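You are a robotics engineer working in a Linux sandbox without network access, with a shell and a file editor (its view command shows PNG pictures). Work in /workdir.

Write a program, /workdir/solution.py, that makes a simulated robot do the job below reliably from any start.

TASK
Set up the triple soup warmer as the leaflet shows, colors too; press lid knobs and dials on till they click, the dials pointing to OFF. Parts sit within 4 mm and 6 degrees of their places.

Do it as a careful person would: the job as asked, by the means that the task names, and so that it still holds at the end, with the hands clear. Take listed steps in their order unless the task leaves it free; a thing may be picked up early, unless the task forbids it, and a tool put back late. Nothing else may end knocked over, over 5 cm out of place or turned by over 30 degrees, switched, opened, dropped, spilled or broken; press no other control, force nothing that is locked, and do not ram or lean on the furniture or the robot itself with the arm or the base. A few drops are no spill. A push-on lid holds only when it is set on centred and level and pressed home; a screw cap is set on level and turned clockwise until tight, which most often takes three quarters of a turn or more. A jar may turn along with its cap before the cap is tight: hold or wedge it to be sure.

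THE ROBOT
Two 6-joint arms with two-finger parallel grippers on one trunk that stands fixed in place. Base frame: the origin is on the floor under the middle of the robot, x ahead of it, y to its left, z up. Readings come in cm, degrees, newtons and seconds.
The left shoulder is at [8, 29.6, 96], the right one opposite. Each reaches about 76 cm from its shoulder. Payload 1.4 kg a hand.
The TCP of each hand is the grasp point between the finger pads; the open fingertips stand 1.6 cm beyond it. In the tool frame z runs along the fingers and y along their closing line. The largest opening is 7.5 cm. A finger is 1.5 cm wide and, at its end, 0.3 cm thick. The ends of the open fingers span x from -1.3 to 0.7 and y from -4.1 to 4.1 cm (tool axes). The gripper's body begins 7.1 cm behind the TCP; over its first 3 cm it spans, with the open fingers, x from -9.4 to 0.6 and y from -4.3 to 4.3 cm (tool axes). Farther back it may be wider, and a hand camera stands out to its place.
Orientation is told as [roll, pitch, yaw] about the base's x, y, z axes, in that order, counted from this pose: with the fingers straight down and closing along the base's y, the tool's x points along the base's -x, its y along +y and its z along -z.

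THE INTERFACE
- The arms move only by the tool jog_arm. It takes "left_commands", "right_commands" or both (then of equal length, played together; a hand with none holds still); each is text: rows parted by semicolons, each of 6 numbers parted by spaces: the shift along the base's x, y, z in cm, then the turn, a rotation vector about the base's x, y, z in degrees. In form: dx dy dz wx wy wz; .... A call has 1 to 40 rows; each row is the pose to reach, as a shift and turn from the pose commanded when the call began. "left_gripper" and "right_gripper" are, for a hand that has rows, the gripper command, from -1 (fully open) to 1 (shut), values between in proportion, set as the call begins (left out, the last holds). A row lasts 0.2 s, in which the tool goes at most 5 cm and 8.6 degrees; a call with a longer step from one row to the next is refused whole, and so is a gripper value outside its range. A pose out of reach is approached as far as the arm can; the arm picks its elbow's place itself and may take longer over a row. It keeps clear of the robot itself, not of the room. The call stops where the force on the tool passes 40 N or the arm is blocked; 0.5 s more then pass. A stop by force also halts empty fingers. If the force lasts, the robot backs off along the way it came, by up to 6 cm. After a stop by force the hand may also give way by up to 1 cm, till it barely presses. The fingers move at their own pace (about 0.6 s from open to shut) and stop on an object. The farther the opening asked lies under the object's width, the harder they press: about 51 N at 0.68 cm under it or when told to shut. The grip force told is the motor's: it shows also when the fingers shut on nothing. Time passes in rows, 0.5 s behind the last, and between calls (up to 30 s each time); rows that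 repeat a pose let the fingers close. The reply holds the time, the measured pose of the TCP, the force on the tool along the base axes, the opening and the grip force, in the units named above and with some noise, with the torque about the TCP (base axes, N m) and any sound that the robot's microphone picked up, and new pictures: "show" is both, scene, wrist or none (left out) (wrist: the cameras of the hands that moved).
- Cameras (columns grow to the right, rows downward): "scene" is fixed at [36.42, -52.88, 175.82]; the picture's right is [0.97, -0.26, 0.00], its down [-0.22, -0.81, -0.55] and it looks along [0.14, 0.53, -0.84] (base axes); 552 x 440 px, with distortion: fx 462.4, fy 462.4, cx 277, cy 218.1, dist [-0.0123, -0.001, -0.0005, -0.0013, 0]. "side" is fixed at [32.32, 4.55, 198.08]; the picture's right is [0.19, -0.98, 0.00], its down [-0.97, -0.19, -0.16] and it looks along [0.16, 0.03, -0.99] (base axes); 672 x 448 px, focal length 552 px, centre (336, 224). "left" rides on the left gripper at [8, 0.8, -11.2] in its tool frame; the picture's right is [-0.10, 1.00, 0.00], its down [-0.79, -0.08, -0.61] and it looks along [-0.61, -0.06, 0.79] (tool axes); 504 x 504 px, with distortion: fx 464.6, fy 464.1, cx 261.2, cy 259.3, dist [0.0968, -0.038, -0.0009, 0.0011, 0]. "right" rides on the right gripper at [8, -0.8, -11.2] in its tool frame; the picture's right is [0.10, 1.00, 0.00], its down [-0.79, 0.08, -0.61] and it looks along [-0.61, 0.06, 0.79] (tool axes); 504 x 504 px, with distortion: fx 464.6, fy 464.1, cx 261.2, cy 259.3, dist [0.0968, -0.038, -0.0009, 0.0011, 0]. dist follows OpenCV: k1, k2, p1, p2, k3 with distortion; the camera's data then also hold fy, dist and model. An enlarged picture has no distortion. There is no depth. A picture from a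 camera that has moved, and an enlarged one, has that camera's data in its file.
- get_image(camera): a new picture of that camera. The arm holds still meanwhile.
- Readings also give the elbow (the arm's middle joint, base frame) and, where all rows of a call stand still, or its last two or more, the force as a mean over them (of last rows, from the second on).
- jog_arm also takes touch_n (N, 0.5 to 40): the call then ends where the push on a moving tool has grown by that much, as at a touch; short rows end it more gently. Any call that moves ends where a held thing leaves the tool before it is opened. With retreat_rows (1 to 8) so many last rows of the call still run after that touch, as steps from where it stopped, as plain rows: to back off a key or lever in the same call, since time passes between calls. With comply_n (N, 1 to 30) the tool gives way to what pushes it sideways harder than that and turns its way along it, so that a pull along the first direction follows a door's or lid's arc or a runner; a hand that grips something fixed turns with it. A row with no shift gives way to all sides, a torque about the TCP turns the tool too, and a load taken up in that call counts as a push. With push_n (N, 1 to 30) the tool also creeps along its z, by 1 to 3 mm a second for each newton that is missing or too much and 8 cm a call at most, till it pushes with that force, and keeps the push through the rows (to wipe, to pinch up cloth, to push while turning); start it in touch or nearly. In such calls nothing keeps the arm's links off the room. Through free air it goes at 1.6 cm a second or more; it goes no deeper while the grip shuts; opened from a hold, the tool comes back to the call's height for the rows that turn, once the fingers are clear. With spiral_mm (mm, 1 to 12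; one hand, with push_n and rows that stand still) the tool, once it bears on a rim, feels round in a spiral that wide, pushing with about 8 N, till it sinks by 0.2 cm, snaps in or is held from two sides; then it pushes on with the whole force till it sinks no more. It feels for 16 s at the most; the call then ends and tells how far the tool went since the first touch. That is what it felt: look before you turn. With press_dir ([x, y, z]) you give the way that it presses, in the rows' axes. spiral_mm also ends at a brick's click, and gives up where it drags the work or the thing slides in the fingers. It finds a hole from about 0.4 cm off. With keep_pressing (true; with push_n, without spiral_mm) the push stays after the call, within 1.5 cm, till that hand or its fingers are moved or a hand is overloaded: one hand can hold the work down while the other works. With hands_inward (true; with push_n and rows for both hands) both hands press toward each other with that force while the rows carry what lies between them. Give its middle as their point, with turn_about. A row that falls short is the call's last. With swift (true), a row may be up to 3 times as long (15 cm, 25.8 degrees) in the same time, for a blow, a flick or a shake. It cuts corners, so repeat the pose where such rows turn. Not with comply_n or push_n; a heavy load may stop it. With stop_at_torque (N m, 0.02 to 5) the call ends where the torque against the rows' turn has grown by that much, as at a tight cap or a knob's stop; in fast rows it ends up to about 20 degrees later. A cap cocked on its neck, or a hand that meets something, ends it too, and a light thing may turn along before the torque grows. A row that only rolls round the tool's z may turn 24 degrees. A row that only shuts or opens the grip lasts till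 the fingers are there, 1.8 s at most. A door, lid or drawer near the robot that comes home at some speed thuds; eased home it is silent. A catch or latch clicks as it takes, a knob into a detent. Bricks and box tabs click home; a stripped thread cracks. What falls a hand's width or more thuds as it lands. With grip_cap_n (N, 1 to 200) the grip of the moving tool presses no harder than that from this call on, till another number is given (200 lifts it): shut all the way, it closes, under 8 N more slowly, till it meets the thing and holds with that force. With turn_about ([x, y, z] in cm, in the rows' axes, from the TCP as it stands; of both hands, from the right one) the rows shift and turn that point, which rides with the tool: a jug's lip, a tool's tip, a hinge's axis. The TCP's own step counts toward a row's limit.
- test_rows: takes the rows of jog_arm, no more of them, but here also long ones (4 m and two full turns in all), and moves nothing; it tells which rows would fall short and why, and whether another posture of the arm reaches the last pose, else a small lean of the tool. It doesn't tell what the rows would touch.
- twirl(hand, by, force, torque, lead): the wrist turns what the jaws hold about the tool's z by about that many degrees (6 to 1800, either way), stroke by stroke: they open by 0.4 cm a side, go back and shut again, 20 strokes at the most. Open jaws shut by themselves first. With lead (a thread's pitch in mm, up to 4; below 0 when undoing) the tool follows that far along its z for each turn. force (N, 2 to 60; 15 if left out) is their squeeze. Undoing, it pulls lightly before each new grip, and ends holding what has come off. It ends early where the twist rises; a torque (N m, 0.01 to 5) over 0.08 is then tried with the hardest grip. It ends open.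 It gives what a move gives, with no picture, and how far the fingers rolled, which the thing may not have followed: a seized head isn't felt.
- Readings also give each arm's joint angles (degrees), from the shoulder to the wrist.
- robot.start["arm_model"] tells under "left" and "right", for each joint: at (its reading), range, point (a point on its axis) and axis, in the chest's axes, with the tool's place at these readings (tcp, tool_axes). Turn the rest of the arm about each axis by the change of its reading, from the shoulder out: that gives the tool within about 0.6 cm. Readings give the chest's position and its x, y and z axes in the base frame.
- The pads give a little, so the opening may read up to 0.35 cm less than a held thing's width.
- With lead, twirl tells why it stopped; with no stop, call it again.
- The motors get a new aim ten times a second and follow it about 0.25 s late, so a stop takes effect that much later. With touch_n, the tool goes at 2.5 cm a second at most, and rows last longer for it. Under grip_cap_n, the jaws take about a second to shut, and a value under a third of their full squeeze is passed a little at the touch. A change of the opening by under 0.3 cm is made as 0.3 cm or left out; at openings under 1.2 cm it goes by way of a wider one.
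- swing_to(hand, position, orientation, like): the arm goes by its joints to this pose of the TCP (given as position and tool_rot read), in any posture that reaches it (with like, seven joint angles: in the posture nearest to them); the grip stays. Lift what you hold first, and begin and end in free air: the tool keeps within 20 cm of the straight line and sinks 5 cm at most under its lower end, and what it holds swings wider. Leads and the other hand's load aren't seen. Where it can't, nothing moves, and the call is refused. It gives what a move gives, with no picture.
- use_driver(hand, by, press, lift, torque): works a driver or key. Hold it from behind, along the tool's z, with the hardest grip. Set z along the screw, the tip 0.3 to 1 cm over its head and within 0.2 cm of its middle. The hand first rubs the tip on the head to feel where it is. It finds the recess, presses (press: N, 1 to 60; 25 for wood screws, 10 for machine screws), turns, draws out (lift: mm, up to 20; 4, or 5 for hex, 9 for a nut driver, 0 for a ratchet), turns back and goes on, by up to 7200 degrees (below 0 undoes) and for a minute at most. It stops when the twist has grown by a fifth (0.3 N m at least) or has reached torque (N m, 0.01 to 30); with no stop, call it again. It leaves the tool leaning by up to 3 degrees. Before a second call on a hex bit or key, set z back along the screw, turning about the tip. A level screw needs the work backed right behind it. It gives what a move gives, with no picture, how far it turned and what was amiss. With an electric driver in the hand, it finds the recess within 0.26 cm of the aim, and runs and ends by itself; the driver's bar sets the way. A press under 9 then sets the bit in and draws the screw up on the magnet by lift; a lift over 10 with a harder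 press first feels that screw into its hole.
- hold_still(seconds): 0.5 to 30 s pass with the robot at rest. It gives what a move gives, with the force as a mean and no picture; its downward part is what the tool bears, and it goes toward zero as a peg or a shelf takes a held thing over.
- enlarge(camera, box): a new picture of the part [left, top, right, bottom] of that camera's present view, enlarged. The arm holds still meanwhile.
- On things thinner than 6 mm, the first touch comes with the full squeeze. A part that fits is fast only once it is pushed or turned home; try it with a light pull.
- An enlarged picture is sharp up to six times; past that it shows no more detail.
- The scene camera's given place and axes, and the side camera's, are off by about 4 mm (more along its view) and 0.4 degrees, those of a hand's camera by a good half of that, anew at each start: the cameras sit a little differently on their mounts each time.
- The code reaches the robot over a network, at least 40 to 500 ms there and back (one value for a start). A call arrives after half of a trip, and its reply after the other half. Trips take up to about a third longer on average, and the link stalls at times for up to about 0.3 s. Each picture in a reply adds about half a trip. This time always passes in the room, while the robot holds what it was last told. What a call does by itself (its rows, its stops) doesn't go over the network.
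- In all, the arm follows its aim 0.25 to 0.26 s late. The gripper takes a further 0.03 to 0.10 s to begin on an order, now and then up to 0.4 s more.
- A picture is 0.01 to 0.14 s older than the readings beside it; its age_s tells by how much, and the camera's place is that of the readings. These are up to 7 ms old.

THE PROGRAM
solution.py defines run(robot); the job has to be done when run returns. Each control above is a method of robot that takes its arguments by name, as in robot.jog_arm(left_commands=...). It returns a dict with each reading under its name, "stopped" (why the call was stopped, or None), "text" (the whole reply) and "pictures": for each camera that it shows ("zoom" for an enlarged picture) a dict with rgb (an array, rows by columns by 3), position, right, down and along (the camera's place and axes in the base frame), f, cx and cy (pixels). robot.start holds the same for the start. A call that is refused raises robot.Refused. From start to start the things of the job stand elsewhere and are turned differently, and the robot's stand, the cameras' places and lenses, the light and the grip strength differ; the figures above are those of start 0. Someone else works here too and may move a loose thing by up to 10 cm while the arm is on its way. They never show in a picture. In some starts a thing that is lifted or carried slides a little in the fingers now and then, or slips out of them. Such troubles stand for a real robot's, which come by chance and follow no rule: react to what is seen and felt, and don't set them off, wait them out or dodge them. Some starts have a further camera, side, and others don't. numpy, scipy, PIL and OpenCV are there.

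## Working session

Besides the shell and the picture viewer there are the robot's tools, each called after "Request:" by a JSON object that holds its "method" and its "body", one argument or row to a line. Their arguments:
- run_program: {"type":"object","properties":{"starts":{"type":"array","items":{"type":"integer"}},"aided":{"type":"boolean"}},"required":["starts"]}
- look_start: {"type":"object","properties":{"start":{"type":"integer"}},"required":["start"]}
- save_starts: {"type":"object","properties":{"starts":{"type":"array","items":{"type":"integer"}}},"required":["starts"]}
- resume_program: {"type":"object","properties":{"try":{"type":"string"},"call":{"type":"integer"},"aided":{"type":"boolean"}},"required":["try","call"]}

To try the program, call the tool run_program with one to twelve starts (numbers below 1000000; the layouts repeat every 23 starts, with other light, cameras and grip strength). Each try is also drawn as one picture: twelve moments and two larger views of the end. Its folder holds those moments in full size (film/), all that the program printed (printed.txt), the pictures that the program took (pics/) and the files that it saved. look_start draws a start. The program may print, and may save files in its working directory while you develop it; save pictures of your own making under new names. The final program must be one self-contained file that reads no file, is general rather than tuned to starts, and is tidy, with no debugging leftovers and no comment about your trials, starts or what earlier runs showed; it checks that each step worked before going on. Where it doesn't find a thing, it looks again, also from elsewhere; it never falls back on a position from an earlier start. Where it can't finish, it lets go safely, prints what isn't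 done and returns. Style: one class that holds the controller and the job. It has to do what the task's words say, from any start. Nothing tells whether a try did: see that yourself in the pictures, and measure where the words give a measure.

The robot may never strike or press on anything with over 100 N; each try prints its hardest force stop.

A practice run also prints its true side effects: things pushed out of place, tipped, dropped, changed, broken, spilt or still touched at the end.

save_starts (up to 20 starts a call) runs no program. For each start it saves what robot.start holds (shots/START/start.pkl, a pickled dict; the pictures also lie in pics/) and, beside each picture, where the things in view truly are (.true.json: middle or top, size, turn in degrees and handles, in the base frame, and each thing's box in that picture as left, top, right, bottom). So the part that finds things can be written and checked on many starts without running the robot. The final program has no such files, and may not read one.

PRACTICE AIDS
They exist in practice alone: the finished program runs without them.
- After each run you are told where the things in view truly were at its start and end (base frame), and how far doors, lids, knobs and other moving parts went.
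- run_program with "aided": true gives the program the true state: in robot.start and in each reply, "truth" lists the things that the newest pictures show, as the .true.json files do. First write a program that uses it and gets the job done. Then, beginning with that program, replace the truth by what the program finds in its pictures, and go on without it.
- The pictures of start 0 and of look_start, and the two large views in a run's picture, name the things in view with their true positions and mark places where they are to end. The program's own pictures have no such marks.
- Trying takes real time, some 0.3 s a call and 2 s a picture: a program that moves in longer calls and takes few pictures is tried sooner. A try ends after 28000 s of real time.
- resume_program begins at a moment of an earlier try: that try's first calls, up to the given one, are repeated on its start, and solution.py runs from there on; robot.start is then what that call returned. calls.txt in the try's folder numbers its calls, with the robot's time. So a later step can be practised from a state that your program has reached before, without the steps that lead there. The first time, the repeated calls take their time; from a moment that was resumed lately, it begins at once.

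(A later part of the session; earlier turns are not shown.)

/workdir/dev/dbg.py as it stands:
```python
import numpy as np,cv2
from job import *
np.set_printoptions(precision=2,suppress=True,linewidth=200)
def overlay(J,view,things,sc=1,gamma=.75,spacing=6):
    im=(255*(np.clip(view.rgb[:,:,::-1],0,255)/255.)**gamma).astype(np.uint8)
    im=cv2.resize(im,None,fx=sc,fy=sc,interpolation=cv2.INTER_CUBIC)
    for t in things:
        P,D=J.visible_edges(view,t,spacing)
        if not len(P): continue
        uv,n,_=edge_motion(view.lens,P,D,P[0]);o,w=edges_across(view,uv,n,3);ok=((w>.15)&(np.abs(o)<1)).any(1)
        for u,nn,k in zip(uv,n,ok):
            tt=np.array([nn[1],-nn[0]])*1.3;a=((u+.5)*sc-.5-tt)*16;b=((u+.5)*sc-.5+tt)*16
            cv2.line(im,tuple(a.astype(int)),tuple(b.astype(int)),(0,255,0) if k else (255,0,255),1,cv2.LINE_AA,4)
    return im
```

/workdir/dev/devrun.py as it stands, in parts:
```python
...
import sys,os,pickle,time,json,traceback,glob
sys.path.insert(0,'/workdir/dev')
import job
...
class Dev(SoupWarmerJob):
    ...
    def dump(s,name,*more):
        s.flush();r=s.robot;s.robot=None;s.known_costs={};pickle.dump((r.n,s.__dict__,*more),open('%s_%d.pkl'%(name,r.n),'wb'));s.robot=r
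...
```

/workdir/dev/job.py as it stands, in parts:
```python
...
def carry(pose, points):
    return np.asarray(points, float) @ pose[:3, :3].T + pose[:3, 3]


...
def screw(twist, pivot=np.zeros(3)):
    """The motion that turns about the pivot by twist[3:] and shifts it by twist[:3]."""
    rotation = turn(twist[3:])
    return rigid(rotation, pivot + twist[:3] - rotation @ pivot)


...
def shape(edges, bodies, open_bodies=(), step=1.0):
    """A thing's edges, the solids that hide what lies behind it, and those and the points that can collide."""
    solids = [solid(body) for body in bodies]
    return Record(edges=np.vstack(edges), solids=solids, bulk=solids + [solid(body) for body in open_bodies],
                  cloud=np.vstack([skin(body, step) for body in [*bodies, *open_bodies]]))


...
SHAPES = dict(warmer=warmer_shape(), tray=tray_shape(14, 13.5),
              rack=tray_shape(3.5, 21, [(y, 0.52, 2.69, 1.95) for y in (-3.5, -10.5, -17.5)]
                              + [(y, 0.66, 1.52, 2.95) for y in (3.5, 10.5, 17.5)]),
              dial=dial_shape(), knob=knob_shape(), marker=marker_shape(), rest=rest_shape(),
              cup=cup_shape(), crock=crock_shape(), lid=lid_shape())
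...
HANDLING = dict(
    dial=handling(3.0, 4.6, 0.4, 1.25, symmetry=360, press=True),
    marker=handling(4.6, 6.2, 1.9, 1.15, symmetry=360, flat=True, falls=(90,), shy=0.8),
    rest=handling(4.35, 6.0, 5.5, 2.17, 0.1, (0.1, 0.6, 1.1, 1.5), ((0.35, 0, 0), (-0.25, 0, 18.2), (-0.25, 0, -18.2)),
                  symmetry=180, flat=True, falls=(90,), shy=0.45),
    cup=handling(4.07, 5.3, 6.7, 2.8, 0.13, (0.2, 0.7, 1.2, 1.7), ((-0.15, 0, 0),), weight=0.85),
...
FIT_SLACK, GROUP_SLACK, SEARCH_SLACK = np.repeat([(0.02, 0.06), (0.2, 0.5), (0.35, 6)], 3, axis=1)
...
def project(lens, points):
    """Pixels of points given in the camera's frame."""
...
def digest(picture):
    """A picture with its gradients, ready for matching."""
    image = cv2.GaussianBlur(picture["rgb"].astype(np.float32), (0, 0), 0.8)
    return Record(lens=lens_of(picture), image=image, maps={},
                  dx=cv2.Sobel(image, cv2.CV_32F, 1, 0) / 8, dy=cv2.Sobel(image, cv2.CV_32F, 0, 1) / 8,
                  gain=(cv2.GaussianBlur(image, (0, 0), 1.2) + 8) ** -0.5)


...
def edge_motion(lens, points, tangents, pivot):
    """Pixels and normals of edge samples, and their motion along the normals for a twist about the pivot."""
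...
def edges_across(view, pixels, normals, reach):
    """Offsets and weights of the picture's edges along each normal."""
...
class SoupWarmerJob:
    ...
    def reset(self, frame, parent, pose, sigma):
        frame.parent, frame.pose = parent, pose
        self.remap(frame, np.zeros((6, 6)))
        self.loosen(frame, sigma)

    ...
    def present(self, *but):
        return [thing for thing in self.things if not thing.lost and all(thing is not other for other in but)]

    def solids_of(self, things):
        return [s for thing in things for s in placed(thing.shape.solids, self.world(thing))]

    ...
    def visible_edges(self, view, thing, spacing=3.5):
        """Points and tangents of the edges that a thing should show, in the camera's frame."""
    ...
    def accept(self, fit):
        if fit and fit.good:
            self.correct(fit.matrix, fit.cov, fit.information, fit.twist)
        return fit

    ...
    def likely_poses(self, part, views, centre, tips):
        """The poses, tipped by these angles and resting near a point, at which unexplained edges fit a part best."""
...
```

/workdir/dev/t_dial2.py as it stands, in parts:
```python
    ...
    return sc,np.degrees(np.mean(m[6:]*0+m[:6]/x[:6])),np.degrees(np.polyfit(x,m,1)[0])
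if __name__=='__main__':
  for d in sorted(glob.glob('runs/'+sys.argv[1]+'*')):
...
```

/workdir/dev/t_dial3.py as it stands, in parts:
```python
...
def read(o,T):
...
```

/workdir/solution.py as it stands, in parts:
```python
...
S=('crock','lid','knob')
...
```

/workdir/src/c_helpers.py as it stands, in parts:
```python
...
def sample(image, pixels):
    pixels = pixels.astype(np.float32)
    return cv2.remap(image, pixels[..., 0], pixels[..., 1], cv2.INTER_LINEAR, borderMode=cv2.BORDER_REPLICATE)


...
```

```bash
cd /workdir; cat dev/t_s3.py | head -50; for d in runs/026* runs/027_start59 runs/027_start61; do echo == $d; grep "LOCATE\|CONFIRM.*lean\|PICK\|MISHAP\|DROPPING" $d/log.txt | grep -A3 "LOCATE" | grep -v "^--" | cut -c1-130; done | head -190
```

```text
from shapefit import *
V=load('015',0,330)+load('009')
def rest(x,r,y0,z0,y1,z1,y2,z2,y3,z3,bx,by,b1,b0,tx,ty,t0):
    half=[(y0,3.6),(y0,z0),(y1,z1),(y2,z2),(y3,z3)];loop=half+[(-y,z) for y,z in half[::-1]]
    e=[line(*[(s*x,y,z) for y,z in loop],radius=r) for s in(-1,1)]+[rim(bx,by,b1),rim(bx,by,b0),posts(bx,by,2.4,3.4),rim(tx,ty,t0),posts(tx,ty,0,2.2)]
    return Record(edges=np.vstack(e),solids=[solid(block(bx,by,b0,b1)),solid(block(tx,ty,t0,b0))])
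it=items_for([v for v in V if 205<v['n']<252 and v['run']=='015' and not 229<=v['n']<=230],'rest',limit=40)+items_for([v for v in V if v['n']<200],'rest',limit=30)
fitshape(rest,dict(x=.655,r=.175,y0=2.02,z0=6.67,y1=1.93,z1=7.22,y2=1.6,z2=7.7,y3=1.03,z3=7.97,bx=.84,by=2.36,b1=3.54,b0=2.28,tx=.25,ty=1.2,t0=0),it,iters=9)
fitshape(lambda hx,hy,h,z0:shape([rim(hx,hy,h),rim(hx,hy,z0),posts(hx,hy,0,3.7)],[block(hx,hy,z0,h)]),dict(hx=.275,hy=2.285,h=3.79,z0=0.01),items_for(V,'marker'))
fitshape(lambda r1,h,r0,f0,f1,z0:shape([ring(r1,h),ring(r0,z0),flank((f0,.05),(f1,1.6))],[drum((r0,0),(f1,1.6),(r1,h))]),dict(r1=1.39,h=1.79,r0=1.5,f0=1.5,f1=1.49,z0=.04),items_for(V,'dial'))
fitshape(lambda r0,a,b,za,c,zc,d,zd:shape([ring(d,zd),ring(r0,0),flank((a,0),(b,za)),flank((b,za),(c,zc)),flank((c,zc),(d,2.12))],[drum((r0,0),(b,za)),drum((b,za),(c,zc),(d,zd),(.6,2.36))]),dict(r0=.9,a=.87,b=.95,za=.52,c=1.38,zc=1.3,d=1.4,zd=2.12),items_for(V,'knob'))
fitshape(lambda a,b,h,hb,c,d:shape([ring(a,h),ring(b,hb),ring(c,0),flank((d,0),(d,8))],[drum((d,0),(d,h))]),dict(a=2.02,b=1.87,h=7.95,hb=7.99,c=2.02,d=2.035),items_for(V,'cup',12))
fitshape(lambda a,h,b,c,zc,d,zd,e,f:shape([ring(a,h),ring(b,h),ring(c,zc),ring(d,zd),flank((e,.5),(f,6.3))],[drum((4.63,0),(5,6.33),sides=24),drum((c,zc),(a,h),sides=24)]),dict(a=5.62,h=7.17,b=4.67,c=5.63,zc=6.33,d=4.67,zd=.25,e=4.68,f=5.05),items_for(V,'crock',12))
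== runs/026_start50
78 t149 LOCATE green crock True [66.77  4.02 75.  ] 4 [65.33 4.45 75.63 | -0.0 0.1 0.2]
82 t149 CONFIRM True [65.33 4.43 75.63 | -0.0 0.1 0.2] lean 0
82 t149 PICK green crock [65.33 4.43 75.63 | -0.0 0.1 0.2] left cost 4.0 tilt 52 az -32->-30 drop 0.1 to [62.33  0.4  82.99] final
101 t203 PICK lid [63.61 -26.66 74.79 | -0.1 -0.0 0.3] right cost 3.1 tilt 56 az 32->34 drop 0.1 to [64.87  3.97 85.44] final lean
118 t241 LOCATE lid True [66.74  1.06 75.  ] 4 [66.84 -4.34 79.15 | 48.9 50.5 -77.3]
122 t241 CONFIRM True [66.84 -4.35 79.18 | 48.9 50.3 -77.1] lean 64
122 t241 PICK lid [49.36 -26.62 74.80 | 0.0 0.0 -1.1] left cost 6.8 tilt 62 az -41->1 drop 0.1 to [63.89 31.57 85.33] final lean 0
133 t306 DROPPING lid 25 47 [66.54 1.45 87.50 | -0.9 -1.4 20.0]
140 t314 LOCATE lid True [68.31  9.63 75.  ] 4 [65.88 2.29 82.78 | -6.9 -1.3 -0.2]
144 t314 CONFIRM True [65.89 2.29 82.78 | -6.9 -1.4 -0.3] lean 7
144 t314 PICK lid [65.89 2.29 82.78 | -6.9 -1.4 -0.3] right cost 2.1 tilt 56 az 32->-0 drop 0.1 to [ 47.3  -31.12  78.15] RELAY le
164 t370 PICK lid [48.06 -31.09 74.83 | -0.1 -0.1 -32.0] right cost 2.1 tilt 58 az 0->34 drop 0.1 to [64.91  4.08 85.42] final lea
195 t440 LOCATE lid True [ 59.29 -19.19  75.  ] 2 [62.16 -15.61 74.79 | -0.2 -0.2 -0.1]
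198 t440 CONFIRM True [62.16 -15.61 74.78 | -0.1 -0.2 -0.3] lean 0
198 t440 PICK lid [62.16 -15.61 74.78 | -0.1 -0.2 -0.3] right cost 0.3 tilt 32 az 16->8 drop 0.1 to [ 44.03 -27.91  78.45] RELAY l
202 t456 MISHAP in carry_out
207 t466 LOCATE lid True [ 62.17 -15.61  75.  ] 3 [59.08 -22.38 74.78 | -0.1 -0.1 -0.1]
209 t466 CONFIRM True [59.08 -22.37 74.79 | -0.2 -0.1 -0.1] lean 0
209 t466 PICK lid [66.77 -4.23 79.17 | 48.9 50.4 -77.5] right cost 2.6 tilt 64 az -19->24 drop 0.1 to [ 59.33 -10.16  78.41] RELAY
233 t516 PICK lid [59.91 -9.90 74.79 | -0.0 -0.1 -55.9] left cost 3.0 tilt 52 az -32->1 drop 0.1 to [63.86 31.67 85.51] final lean
326 t720 LOCATE knob False [57.62 -5.61 75.  ] 3 [54.76 0.81 77.95 | -28.5 13.0 128.4]
328 t755 LOCATE knob True [57.62 -5.61 75.  ] 4 [58.46 -6.30 74.86 | -69.7 68.8 71.8]
333 t789 CONFIRM True [58.63 -6.24 74.92 | -69.4 68.7 71.2] lean 89
333 t789 PICK knob [51.97 -18.26 74.79 | -0.3 -0.1 -0.7] left cost 2.9 tilt 52 az -33->-14 drop 0.1 to [64.32 18.48 87.14] final l
342 t817 DROPPING knob 9 38 [52.18 -18.21 89.30 | -0.8 -0.7 -0.8]
    s.dump('loc',s.things.index(part),[(v.pic,v.camera,v.blockers) for v in views],centre);r=super().locate(part,views,centre);s.l
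== runs/026_start51
53 t99 LOCATE cream crock True [67.45 47.01 75.  ] 3 [65.07 51.60 74.81 | -0.0 0.0 0.0]
56 t99 CONFIRM True [65.07 51.61 74.82 | 0.0 0.0 0.2] lean 0
56 t99 PICK green crock [62.59 66.47 74.80 | -0.0 0.0 8.6] left cost 3.0 tilt 56 az 25->-32 drop 0.1 to [61.6   0.29 82.93] final 
64 t133 DROPPING green crock 34 48 [67.65 10.66 86.38 | -0.9 -0.1 -41.8]
71 t141 LOCATE green crock True [67.78  5.52 75.  ] 4 [66.24 8.00 82.14 | 55.3 38.0 -96.0]
75 t141 CONFIRM True [66.24 8.00 82.15 | 55.5 37.5 -95.4] lean 59
75 t141 PICK cream crock [65.08 51.70 74.82 | 0.1 0.0 0.1] left cost 2.2 tilt 44 az 8->-8 drop 0.1 to [63.66 26.35 83.09] final le
95 t211 PICK green crock [66.24 8.00 82.15 | 55.5 37.5 -95.4] left cost 3.7 tilt 69 az -32->16 drop 0.1 to [57.62 52.46 82.1 ] REL
154 t326 LOCATE lid True [65.58  4.11 75.  ] 4 [66.32 -4.60 79.24 | 50.7 51.5 -80.2]
158 t326 CONFIRM True [66.32 -4.60 79.24 | 50.9 51.1 -79.6] lean 66
158 t326 PICK lid [63.88 -13.31 74.79 | -0.0 -0.1 -3.1] right cost 3.1 tilt 52 az 37->32 drop 0.1 to [64.32  3.69 85.52] final lea
176 t397 PICK lid [48.90 -26.31 74.80 | -0.1 -0.1 -2.3] left cost 4.9 tilt 60 az -42->-0 drop 0.1 to [64.34 31.16 85.37] final lea
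194 t438 LOCATE lid True [67.02  3.57 75.  ] 4 [58.55 -4.43 78.99 | 62.9 40.8 -97.5]
198 t438 CONFIRM True [58.49 -4.55 79.04 | 61.5 39.6 -99.0] lean 63
198 t438 PICK lid [58.49 -4.55 79.04 | 61.5 39.6 -99.0] right cost 2.1 tilt 69 az 20->5 drop 0.1 to [ 48.79 -27.7   78.46] RELAY l
219 t508 PICK lid [49.10 -27.56 74.81 | -0.0 -0.1 -107.0] right cost 0.1 tilt 20 az 5->5 drop 0.1 to [ 43.62 -27.47  78.48] RELAY 
313 t694 LOCATE knob True [52.25 -8.65 75.  ] 2 [56.70 -12.83 74.79 | 0.2 -0.1 0.0]
316 t694 CONFIRM True [56.70 -12.85 74.80 | -0.5 -0.3 -0.1] lean 1
316 t694 PICK knob [52.06 -13.46 74.79 | 0.1 -0.1 -2.9] left cost 1.7 tilt 46 az -35->-3 drop 0.1 to [64.45 31.15 87.22] final lea
339 t756 PICK knob [51.85 -18.25 74.79 | -0.0 -0.2 -3.1] left cost 2.8 tilt 52 az -35->-24 drop 0.1 to [64.31  4.3  87.15] final l
379 t836 LOCATE knob False [64.93 16.21 75.  ] 4 [53.15 28.45 78.25 | 16.0 49.3 -33.6]
381 t872 LOCATE knob False [64.93 16.21 75.  ] 4 [53.01 14.01 78.99 | -21.7 88.1 21.7]
386 t905 LOCATE knob True [72. 18. 75.] 4 [73.44 10.42 81.65 | -0.1 179.6 0.9]
390 t905 CONFIRM True [73.93 10.63 80.27 | -0.5 178.9 -0.5] lean 179
390 t905 MISHAP in advance
394 t905 LOCATE knob True [73.93 10.63 75.  ] 4 [83.85 8.18 74.92 | 4.4 65.1 -3.5]
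398 t905 CONFIRM False [83.77 8.18 75.10 | 4.7 66.8 -3.5] lean 67
400 t1000 LOCATE knob True [73.93 10.63 75.  ] 4 [85.39 8.21 76.93 | -149.8 3.8 89.7]
405 t1035 CONFIRM False [85.37 8.19 76.93 | -149.0 3.9 90.8] lean 117
409 t1035 LOCATE knob True [72. 18. 75.] 4 [73.40 10.29 81.63 | 0.1 179.3 0.9]
413 t1035 CONFIRM False [73.41 10.29 81.62 | -0.3 179.0 1.1] lean 179
415 t1076 LOCATE knob True [72. 18. 75.] 4 [85.42 8.17 76.92 | -149.9 3.5 89.7]
420 t1111 CONFIRM False [85.40 8.16 76.91 | -148.9 3.3 90.6] lean 117
424 t1111 LOCATE knob True [72. -6. 75.] 4 [84.63 -0.39 76.62 | -150.4 4.1 89.5]
428 t1111 CONFIRM False [84.50 -0.37 76.67 | -149.1 4.9 91.3] lean 117
430 t1152 LOCATE knob True [72. -6. 75.] 4 [84.22 -1.89 76.89 | 171.2 -32.0 -41.4]
435 t1186 CONFIRM True [84.22 -1.93 76.95 | 170.5 -31.3 -42.4] lean 152
== runs/026_start52
34 t73 LOCATE red crock True [66.35 31.49 75.  ] 4 [62.86 38.90 81.25 | -0.1 0.1 -0.1]
38 t73 CONFIRM True [62.86 38.90 81.24 | -0.0 0.1 -0.0] lean 0
38 t73 PICK green crock [61.65 67.65 74.79 | 0.0 0.2 11.1] left cost 2.8 tilt 54 az 43->-17 drop 0.1 to [64.85  9.44 82.97] final 
47 t117 DROPPING green crock 8 54 [60.88 67.91 90.35 | 2.4 2.4 10.8]
53 t126 LOCATE green crock True [62.19 68.87 75.  ] 3 [61.21 68.34 74.77 | -0.2 -0.0 -0.4]
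56 t126 CONFIRM True [61.20 68.35 74.78 | -0.1 0.0 -0.3] lean 0
56 t126 PICK cream crock [64.26 54.58 74.81 | 0.1 0.1 10.2] left cost 3.0 tilt 38 az -14->-1 drop 0.1 to [63.88 26.53 83.16] final
64 t165 DROPPING cream crock 29 36 [64.66 31.39 90.22 | -0.8 0.4 22.9]
71 t173 LOCATE cream crock True [66.13 31.49 75.  ] 4 [65.91 26.20 90.96 | -128.5 87.1 33.7]
75 t173 CONFIRM True [65.89 26.20 90.97 | -128.7 86.8 33.4] lean 148
75 t173 PICK green crock [61.32 68.24 74.78 | -0.0 -0.0 -0.4] left cost 2.7 tilt 52 az 48->-17 drop 0.1 to [65.08  9.69 83.  ] fin
97 t265 PICK red crock [63.10 39.14 81.24 | -0.1 0.1 0.0] left cost 2.8 tilt 36 az -32->-25 drop 0.1 to [61.75 13.6  83.18] final 
106 t286 LOCATE red crock True [63.1  39.13 75.  ] 3 [62.88 46.30 79.36 | -61.0 62.7 68.9]
109 t286 CONFIRM True [62.89 46.30 79.36 | -60.8 62.9 69.2] lean 81
109 t286 PICK red crock [62.89 46.30 79.36 | -60.8 62.9 69.2] left cost 6.2 tilt 42 az 78->50 drop 0.1 to [38.4  68.39 81.86] RELA
134 t349 PICK red crock [42.90 65.61 74.81 | 0.1 0.1 89.8] left cost 1.7 tilt 36 az 34->-25 drop 0.1 to [61.76 13.58 83.18] final 
213 t538 LOCATE lid True [ 63.66 -26.46  75.  ] 3 [63.09 -26.47 74.79 | -0.2 0.1 -0.1]
216 t538 CONFIRM True [63.09 -26.46 74.78 | -0.1 0.1 -0.1] lean 0
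216 t538 PICK lid [48.41 -26.42 74.80 | -0.0 -0.0 0.3] left cost 3.8 tilt 58 az -48->-9 drop 0.1 to [63.77 17.95 85.42] final lean
230 t592 DROPPING lid 33 41 [64.43 16.72 85.74 | 0.3 0.6 38.0]
237 t602 LOCATE lid True [65.   17.29 75.  ] 4 [64.30 16.67 82.57 | -9.7 0.9 -1.7]
241 t602 CONFIRM True [64.30 16.67 82.57 | -9.7 1.0 -1.7] lean 10
241 t602 PICK lid [64.30 16.67 82.57 | -9.7 1.0 -1.7] left cost 0.6 tilt 38 az -2->34 drop 0.1 to [43.55 58.97 78.41] RELAY lean 1
267 t671 PICK lid [44.16 59.40 74.76 | 0.2 0.0 36.3] left cost 0.6 tilt 40 az 36->-9 drop 0.1 to [63.89 17.97 85.67] final lean 0-
343 t860 LOCATE knob True [ 51.43 -13.52  75.  ] 2 [51.37 -13.64 74.81 | -1.9 -0.7 -0.0]
345 t860 CONFIRM True [51.37 -13.62 74.79 | -1.4 -0.2 0.6] lean 1
345 t860 PICK knob [51.37 -13.62 74.79 | -1.4 -0.2 0.6] left cost 1.7 tilt 48 az -47->-25 drop 0.1 to [63.78  5.01 87.21] final le
== runs/026_start53
34 t64 LOCATE red crock True [66.63 23.59 75.  ] 4 [64.85 31.05 79.70 | -24.5 26.4 61.7]
38 t64 CONFIRM True [64.85 31.04 79.73 | -24.5 26.3 61.6] lean 34
38 t64 PICK green crock [63.12 68.95 74.79 | -0.1 0.0 11.1] left cost 3.3 tilt 58 az 51->-18 drop 0.1 to [65.34 10.87 82.89] final
48 t128 DROPPING green crock 44 54 [64.72 6.36 91.41 | 1.0 0.2 -57.4]
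55 t136 LOCATE green crock True [66.08  5.57 75.  ] 4 [64.36 5.84 75.64 | -0.1 0.1 -0.0]
59 t136 CONFIRM True [64.37 5.85 75.64 | -0.1 0.1 -0.1] lean 0
59 t136 PICK red crock [64.83 31.07 79.73 | -24.6 26.3 61.6] left cost 1.8 tilt 28 az 45->43 drop 0.1 to [49.34 66.79 82.23] RELAY
83 t196 PICK cream crock [65.65 55.60 74.82 | -0.1 0.0 11.0] left cost 2.4 tilt 50 az 19->-2 drop 0.1 to [64.47 27.64 83.02] final
98 t227 LOCATE cream crock True [68.59 40.92 75.  ] 4 [66.89 46.59 74.73 | 1.8 0.5 -0.7]
101 t227 CONFIRM True [66.89 46.60 74.75 | 1.8 0.4 -0.5] lean 2
101 t227 PICK cream crock [66.89 46.60 74.75 | 1.8 0.4 -0.5] left cost 2.1 tilt 44 az 24->6 drop 0.1 to [64.12 37.8  83.09] final 
121 t278 PICK red crock [53.47 63.74 74.81 | 0.1 0.1 66.8] left cost 1.8 tilt 38 az 35->-18 drop 0.1 to [62.73 14.52 83.15] final 
198 t445 LOCATE lid True [65.41 18.84 75.  ] 4 [64.61 19.29 82.12 | 0.1 -0.2 0.1]
202 t445 CONFIRM True [64.60 19.28 82.12 | 0.1 -0.2 -0.0] lean 0
202 t445 PICK lid [63.60 -12.79 74.78 | -0.1 -0.0 1.4] right cost 0.6 tilt 40 az 17->1 drop 0.1 to [ 44.01 -27.86  78.39] RELAY le
222 t496 PICK lid [44.62 -27.85 74.82 | -0.2 -0.0 -15.9] left cost 2.6 tilt 58 az -56->6 drop 0.1 to [64.45 32.63 85.42] final lea
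274 t604 LOCATE knob True [57.73  0.11 75.  ] 4 [54.33 -5.15 74.86 | -92.9 16.3 130.4]
277 t604 CONFIRM True [54.33 -5.14 74.84 | -92.8 16.1 130.4] lean 71
277 t604 PICK knob [51.88 -13.50 74.79 | -0.1 0.1 2.2] left cost 1.5 tilt 44 az -38->5 drop 0.1 to [64.57 32.6  87.24] final lean 
285 t642 DROPPING knob 25 43 [64.38 12.06 89.20 | 0.0 0.1 26.6]
    s.dump('loc',s.things.index(part),[(v.pic,v.camera,v.blockers) for v in views],centre);r=super().locate(part,views,centre);s.l
== runs/026_start54
36 t68 LOCATE red crock True [66.73 32.95 75.  ] 4 [64.36 40.44 80.16 | -24.5 32.2 104.6]
40 t68 CONFIRM True [64.37 40.43 80.15 | -24.4 32.2 104.7] lean 35
40 t68 PICK green crock [65.27 66.39 74.80 | 0.0 0.2 8.1] left cost 3.5 tilt 60 az 40->-14 drop 0.1 to [66.99  9.08 82.86] final l
49 t128 DROPPING green crock 31 55 [72.93 28.22 93.03 | 2.9 -0.5 -25.5]
56 t137 LOCATE green crock True [73.2  19.71 75.  ] 4 [74.71 29.19 78.57 | 13.8 79.8 -9.3]
60 t137 CONFIRM True [74.71 29.18 78.57 | 15.3 79.5 -7.6] lean 81
60 t137 PICK cream crock [67.04 52.94 74.81 | 0.1 -0.0 8.0] left cost 4.8 tilt 46 az 56->50 drop 0.1 to [61.28 33.77 83.07] final 
68 t174 DROPPING cream crock 17 37 [66.98 46.84 92.71 | 2.1 -1.9 6.3]
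75 t184 LOCATE cream crock True [68.43 40.12 75.  ] 4 [81.73 47.90 81.12 | -2.6 179.8 0.3]
78 t184 CONFIRM True [81.73 47.90 81.11 | -3.0 179.8 0.3] lean 180
78 t184 PICK red crock [64.29 40.41 80.16 | -24.5 32.2 104.6] left cost 1.4 tilt 36 az 42->40 drop 0.1 to [47.97 64.5  82.28] RELA
82 t214 MISHAP in carry_out
87 t224 LOCATE red crock True [64.29 40.4  75.  ] 3 [57.60 39.68 78.39 | -69.0 47.9 89.5]
90 t224 CONFIRM True [57.61 39.71 78.37 | -68.8 47.8 89.7] lean 74
90 t224 PICK red crock [57.61 39.71 78.37 | -68.8 47.8 89.7] left cost 3.3 tilt 45 az 94->32 drop 0.1 to [48.77 55.36 82.28] RELAY
115 t284 PICK red crock [46.68 60.07 74.82 | 0.0 -0.0 72.2] left cost 1.9 tilt 40 az 40->1 drop 0.1 to [65.14 22.34 83.14] final l
140 t358 LOCATE cream crock True [81.61 47.72 75.  ] 3 [81.62 47.71 81.11 | 3.5 179.8 0.3]
143 t358 CONFIRM True [81.63 47.71 81.11 | 3.3 179.8 0.3] lean 180
143 t358 MISHAP in advance
147 t358 LOCATE green crock True [74.61 28.96 75.  ] 4 [74.58 28.96 78.57 | 12.2 80.1 -11.3]
151 t358 CONFIRM True [74.59 28.96 78.57 | 12.2 80.1 -11.3] lean 81
151 t358 MISHAP in advance
154 t358 LOCATE cream crock True [81.61 47.7  75.  ] 3 [81.61 47.70 81.11 | 3.9 179.8 0.3]
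157 t358 CONFIRM True [81.62 47.70 81.10 | 3.5 179.8 0.3] lean 180
157 t358 MISHAP in advance
161 t358 LOCATE green crock True [74.59 28.96 75.  ] 4 [74.57 28.95 78.56 | 13.4 79.9 -9.8]
165 t358 CONFIRM True [74.58 28.96 78.56 | 13.4 79.9 -9.9] lean 81
165 t358 PICK lid [50.18 -27.08 74.81 | -0.0 -0.1 -2.2] left cost 8.0 tilt 62 az -42->-15 drop 0.1 to [65.1  17.46 85.36] final le
177 t531 DROPPING lid 8 34 [50.19 -26.81 84.23 | -0.5 -0.1 -2.7]
182 t543 LOCATE lid True [ 52.56 -25.27  75.  ] 2 [50.11 -27.06 74.90 | -0.1 -0.2 0.0]
184 t543 CONFIRM True [50.12 -27.07 74.87 | -0.1 -0.3 -0.1] lean 0
184 t543 PICK lid [50.12 -27.07 74.87 | -0.1 -0.3 -0.1] left cost 7.3 tilt 62 az -40->-15 drop 0.1 to [65.09 17.47 85.35] final le
207 t593 PICK knob [52.81 -9.22 74.79 | 0.0 -0.0 -0.7] left cost 1.4 tilt 44 az -41->-15 drop 0.1 to [65.31 17.37 87.22] final lea
== runs/026_start55
73 t134 LOCATE green crock True [71.33 52.88 75.  ] 3 [67.73 58.06 74.79 | -0.1 0.0 -0.3]
76 t134 CONFIRM True [67.73 58.06 74.80 | 0.0 0.0 -0.4] lean 0
76 t134 PICK green crock [67.73 58.06 74.80 | 0.0 0.0 -0.4] left cost 3.3 tilt 58 az 24->-21 drop 0.1 to [63.49  1.21 82.89] final
99 t186 PICK lid [64.09 -26.56 74.80 | -0.0 0.0 -0.3] right cost 4.2 tilt 56 az 32->27 drop 0.1 to [65.32  5.32 85.44] final lean 
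115 t223 LOCATE lid True [67.    4.94 75.  ] 4 [67.77 -3.98 78.53 | 38.8 44.1 -84.6]
119 t223 CONFIRM True [67.77 -3.98 78.53 | 38.7 44.2 -84.8] lean 53
119 t223 PICK lid [49.97 -26.38 74.80 | 0.0 0.0 -0.0] left cost 7.6 tilt 62 az -40->-6 drop 0.1 to [64.79 19.65 85.35] final lean 
141 t302 PICK lid [67.77 -3.98 78.53 | 38.7 44.2 -84.8] right cost 2.2 tilt 61 az -8->0 drop 0.1 to [ 49.73 -27.71  78.33] RELAY l
241 t501 LOCATE knob False [63.56 14.13 75.  ] 4 [55.52 14.06 79.00 | -84.3 58.2 84.3]
243 t537 LOCATE knob False [63.56 14.13 75.  ] 4 [54.29 15.32 78.12 | 7.5 37.5 -21.7]
248 t571 LOCATE knob True [72. 18. 75.] 4 [86.00 28.91 76.26 | 157.2 -5.5 -85.1]
252 t571 CONFIRM False [85.96 28.95 76.32 | 157.3 -5.1 -84.1] lean 124
254 t610 LOCATE knob True [72. 18. 75.] 4 [85.93 28.84 76.36 | 158.8 -0.3 -84.1]
259 t644 CONFIRM False [85.90 28.91 76.42 | 158.7 -0.8 -84.2] lean 124
263 t644 LOCATE knob True [50. 18. 75.] 4 [49.18 4.82 77.32 | -168.8 0.6 61.6]
267 t644 CONFIRM True [49.17 4.82 77.33 | -169.0 1.0 61.4] lean 140
267 t644 PICK knob [52.62 -13.38 74.79 | -0.0 -0.0 0.2] left cost 1.6 tilt 48 az -40->-7 drop 0.1 to [64.97 19.63 87.2 ] final lea
275 t707 DROPPING knob 20 36 [61.50 1.98 89.06 | 0.0 0.1 16.3]
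    s.dump('loc',s.things.index(part),[(v.pic,v.camera,v.blockers) for v in views],centre);r=super().locate(part,views,centre);s.l
== runs/026_start56
53 t104 LOCATE cream crock True [66.43 31.72 75.  ] 4 [65.14 33.32 79.67 | 26.7 28.2 -107.7]
57 t104 CONFIRM True [65.11 33.30 79.69 | 26.7 28.2 -107.5] lean 33
57 t104 PICK green crock [63.53 66.66 74.79 | -0.0 0.1 -2.3] left cost 3.0 tilt 54 az 14->-32 drop 0.1 to [61.49  0.62 82.96] fina
78 t181 PICK cream crock [65.08 33.30 79.69 | 26.6 28.2 -107.5] left cost 0.9 tilt 43 az -16->46 drop 0.1 to [40.19 67.1  82.39] R
136 t294 LOCATE lid True [ 67.32 -21.02  75.  ] 3 [65.62 -25.85 74.79 | -0.0 -0.1 0.1]
139 t294 CONFIRM True [65.62 -25.85 74.78 | 0.0 -0.1 0.1] lean 0
139 t294 PICK lid [50.61 -26.29 74.81 | 0.2 -0.1 -1.1] left cost 4.4 tilt 60 az -41->-17 drop 0.1 to [64.25 18.24 85.39] final lea
149 t329 DROPPING lid 14 34 [56.31 -19.91 84.55 | 0.4 0.1 2.9]
155 t340 LOCATE lid True [ 60.81 -14.05  75.  ] 3 [56.16 -19.96 77.70 | -169.6 1.7 22.7]
157 t340 CONFIRM True [56.15 -19.97 77.68 | -169.4 1.2 22.4] lean 162
157 t340 PICK lid [65.46 -26.02 74.78 | 0.0 -0.2 0.1] right cost 3.0 tilt 56 az 8->31 drop 0.1 to [64.23  3.91 85.46] final lean 0
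175 t385 PICK lid [65.46 -13.49 74.78 | 0.1 -0.1 -2.8] right cost 1.3 tilt 44 az -3->6 drop 0.1 to [ 45.09 -27.64  78.35] RELAY le
    s.dump('loc',s.things.index(part),[(v.pic,v.camera,v.blockers) for v in views],centre);r=super().locate(part,views,centre);s.l
== runs/026_start57
34 t63 LOCATE red crock True [65.44 36.99 75.  ] 4 [63.93 37.66 81.23 | -0.0 0.0 -0.1]
38 t63 CONFIRM True [63.92 37.66 81.24 | 0.0 0.0 0.1] lean 0
38 t63 PICK green crock [67.30 62.93 74.79 | -0.0 0.1 -7.6] left cost 3.7 tilt 60 az 40->-16 drop 0.1 to [64.87  9.42 82.86] final
59 t124 PICK cream crock [65.38 49.38 74.82 | 0.0 0.0 -8.3] left cost 6.8 tilt 42 az -32->8 drop 0.1 to [64.4  26.03 83.12] final 
75 t155 LOCATE cream crock True [67.26 42.23 75.  ] 4 [66.50 24.93 90.38 | -120.4 90.9 46.1]
79 t155 CONFIRM True [66.51 24.96 90.37 | -120.4 90.7 46.1] lean 140
```

```bash
cd /workdir; cat > dev/t_loc.py <<'E'
import sys,pickle,glob,os,time;sys.path.insert(0,'/workdir/dev')
import devrun,job
from job import *
def load(f):
    n,d,i,V,c=pickle.load(open(f,'rb'));J=SoupWarmerJob.__new__(SoupWarmerJob);J.__dict__.update(d)
    for t in J.things:
        t.shape=SHAPES[t.kind];t.__dict__.setdefault('snapped',False)
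    views=[]
    for p,cam,b in V: v=digest(p);v.camera=cam;v.blockers=b;v.rgb=p['rgb'];views.append(v)
    return J,J.things[i],views,c
def save(J): return J.cov.copy(),[(f.pose,f.learnt) for f in J.frames]
def restore(J,s):
    J.cov=s[0].copy()
    for f,(p,l) in zip(J.frames,s[1]): f.pose,f.learnt=p,l
def feats(J,part,view,known):
    v=Record(**{**vars(view),'blockers':view.blockers+J.solids_of([part])})
    fit=J.fit(v,[part])
    if not fit: return None
    P,T=J.visible_edges(v,part);piv=P.mean(0);S=screw(fit.twist,piv);P=carry(S,P);T=T@S[:3,:3].T
    px,nr,_=edge_motion(v.lens,P,T,piv);off,w=edges_across(v,px,nr,5);tol=np.maximum(1,np.sqrt(.25+(.025*v.lens.focal[0]/P[:,2])**2))[:,None]
    ex=known[tuple(np.rint(px[:,::-1]).astype(int).T)]
    return dict(cam=view.camera.name,q=fit.quality,n=fit.count,ang=np.degrees(np.arctan2(nr[:,1],nr[:,0]))%180,hit=(w*(np.abs(off)<tol)).max(1),other=(w*(np.abs(off)>2)*tol/3.5).sum(1),explained=ex)
if __name__=='__main__':
    files=[f for f in sorted(glob.glob('runs/*/loc_*.pkl'),key=lambda f:(f.split('/')[1],int(f.split('_')[-1][:-4]))) if not('start77' in f and int(f.split('_')[-1][:-4])>160)]
    k=int(sys.argv[1]);os.makedirs('v/loc',exist_ok=True)
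    for f in files[k::2]:
        t0=time.time();J,part,views,c=load(f);out=[];s=save(J);known=[]
        for v in views:
            m=np.zeros(v.image.shape[:2],np.uint8);px=np.vstack([project(v.lens,J.visible_edges(v,t,1)[0]) for t in J.present()]);m[tuple(np.rint(px[:,::-1]).astype(int).T)]=1;known.append(cv2.dilate(m,np.ones((5,5)))>0)
        for stage,tips in enumerate(((0,),HANDLING[part.kind].falls,range(12,175,13))):
            for rank,pose in enumerate(J.likely_poses(part,views,c,tips)[:(3,6,8)[stage]]):
                restore(J,s);J.reset(part,None,pose,SEARCH_SLACK)
                for v in views*2: J.accept(J.fit(Record(**{**vars(v),'blockers':v.blockers+J.solids_of([part])}),[part],needed=.25))
                out.append(dict(stage=stage,rank=rank,start=pose,pose=part.pose,feats=[feats(J,part,v,kn) for v,kn in zip(views,known)]))
            restore(J,s)
        pickle.dump((part.kind,out),open('v/loc/%s_%s'%tuple(f.split('/')[1:]),'wb'));print(f,part.kind,'%.0f s'%(time.time()-t0),flush=True)
E
export OMP_NUM_THREADS=1 OPENBLAS_NUM_THREADS=1; (python3 dev/t_loc.py 0 > v/l0.txt 2>&1 &) ; (python3 dev/t_loc.py 1 > v/l1.txt 2>&1 &); sleep 200; cat v/l0.txt v/l1.txt
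```

```text
runs/026_start50/loc_78.pkl crock 125 s
Traceback (most recent call last):
  File "/workdir/dev/t_loc.py", line 34, in <module>
    out.append(dict(stage=stage,rank=rank,start=pose,pose=part.pose,feats=[feats(J,part,v,kn) for v,kn in zip(views,known)]))
                                                                           ~~~~~^^^^^^^^^^^^^
  File "/workdir/dev/t_loc.py", line 21, in feats
    ex=known[tuple(np.rint(px[:,::-1]).astype(int).T)]
       ~~~~~^^^^^^^^^^^^^^^^^^^^^^^^^^^^^^^^^^^^^^^^^^
IndexError: index 504 is out of bounds for axis 1 with size 504
runs/026_start50/loc_118.pkl lid 120 s
runs/026_start50/loc_195.pkl lid 51 s
```

```bash
cd /workdir; pkill -f t_loc.py; python3 - <<'E'
s=open('dev/t_loc.py').read()
s=s.replace("ex=known[tuple(np.rint(px[:,::-1]).astype(int).T)]","ex=sample(known.astype(np.float32),px[None])[0]>.5")
s=s.replace("            for rank,pose in","            if stage==2 and part.kind in('crock','lid'): break\n            for rank,pose in")
s=s.replace("    k=int(","    files.sort(key=lambda f:'/028' not in f)\n    k=int(")
open('dev/t_loc.py','w').write(s)
E
export OMP_NUM_THREADS=1 OPENBLAS_NUM_THREADS=1; (python3 dev/t_loc.py 0 > v/l0.txt 2>&1 &) ; (python3 dev/t_loc.py 1 > v/l1.txt 2>&1 &); sleep 560; cat v/l0.txt v/l1.txt
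```

```text
runs/028_start75/loc_33.pkl dial 50 s
runs/028_start76/loc_96.pkl marker 115 s
runs/028_start76/loc_184.pkl marker 86 s
runs/028_start77/loc_89.pkl dial 63 s
runs/028_start77/loc_144.pkl rest 78 s
runs/028_start77/loc_150.pkl rest 72 s
runs/028_start75/loc_56.pkl dial 51 s
runs/028_start76/loc_160.pkl marker 115 s
runs/028_start77/loc_47.pkl dial 30 s
runs/028_start77/loc_113.pkl dial 31 s
runs/028_start77/loc_146.pkl rest 100 s
runs/028_start77/loc_152.pkl rest 103 s
runs/028_start77/loc_159.pkl rest 93 s
```

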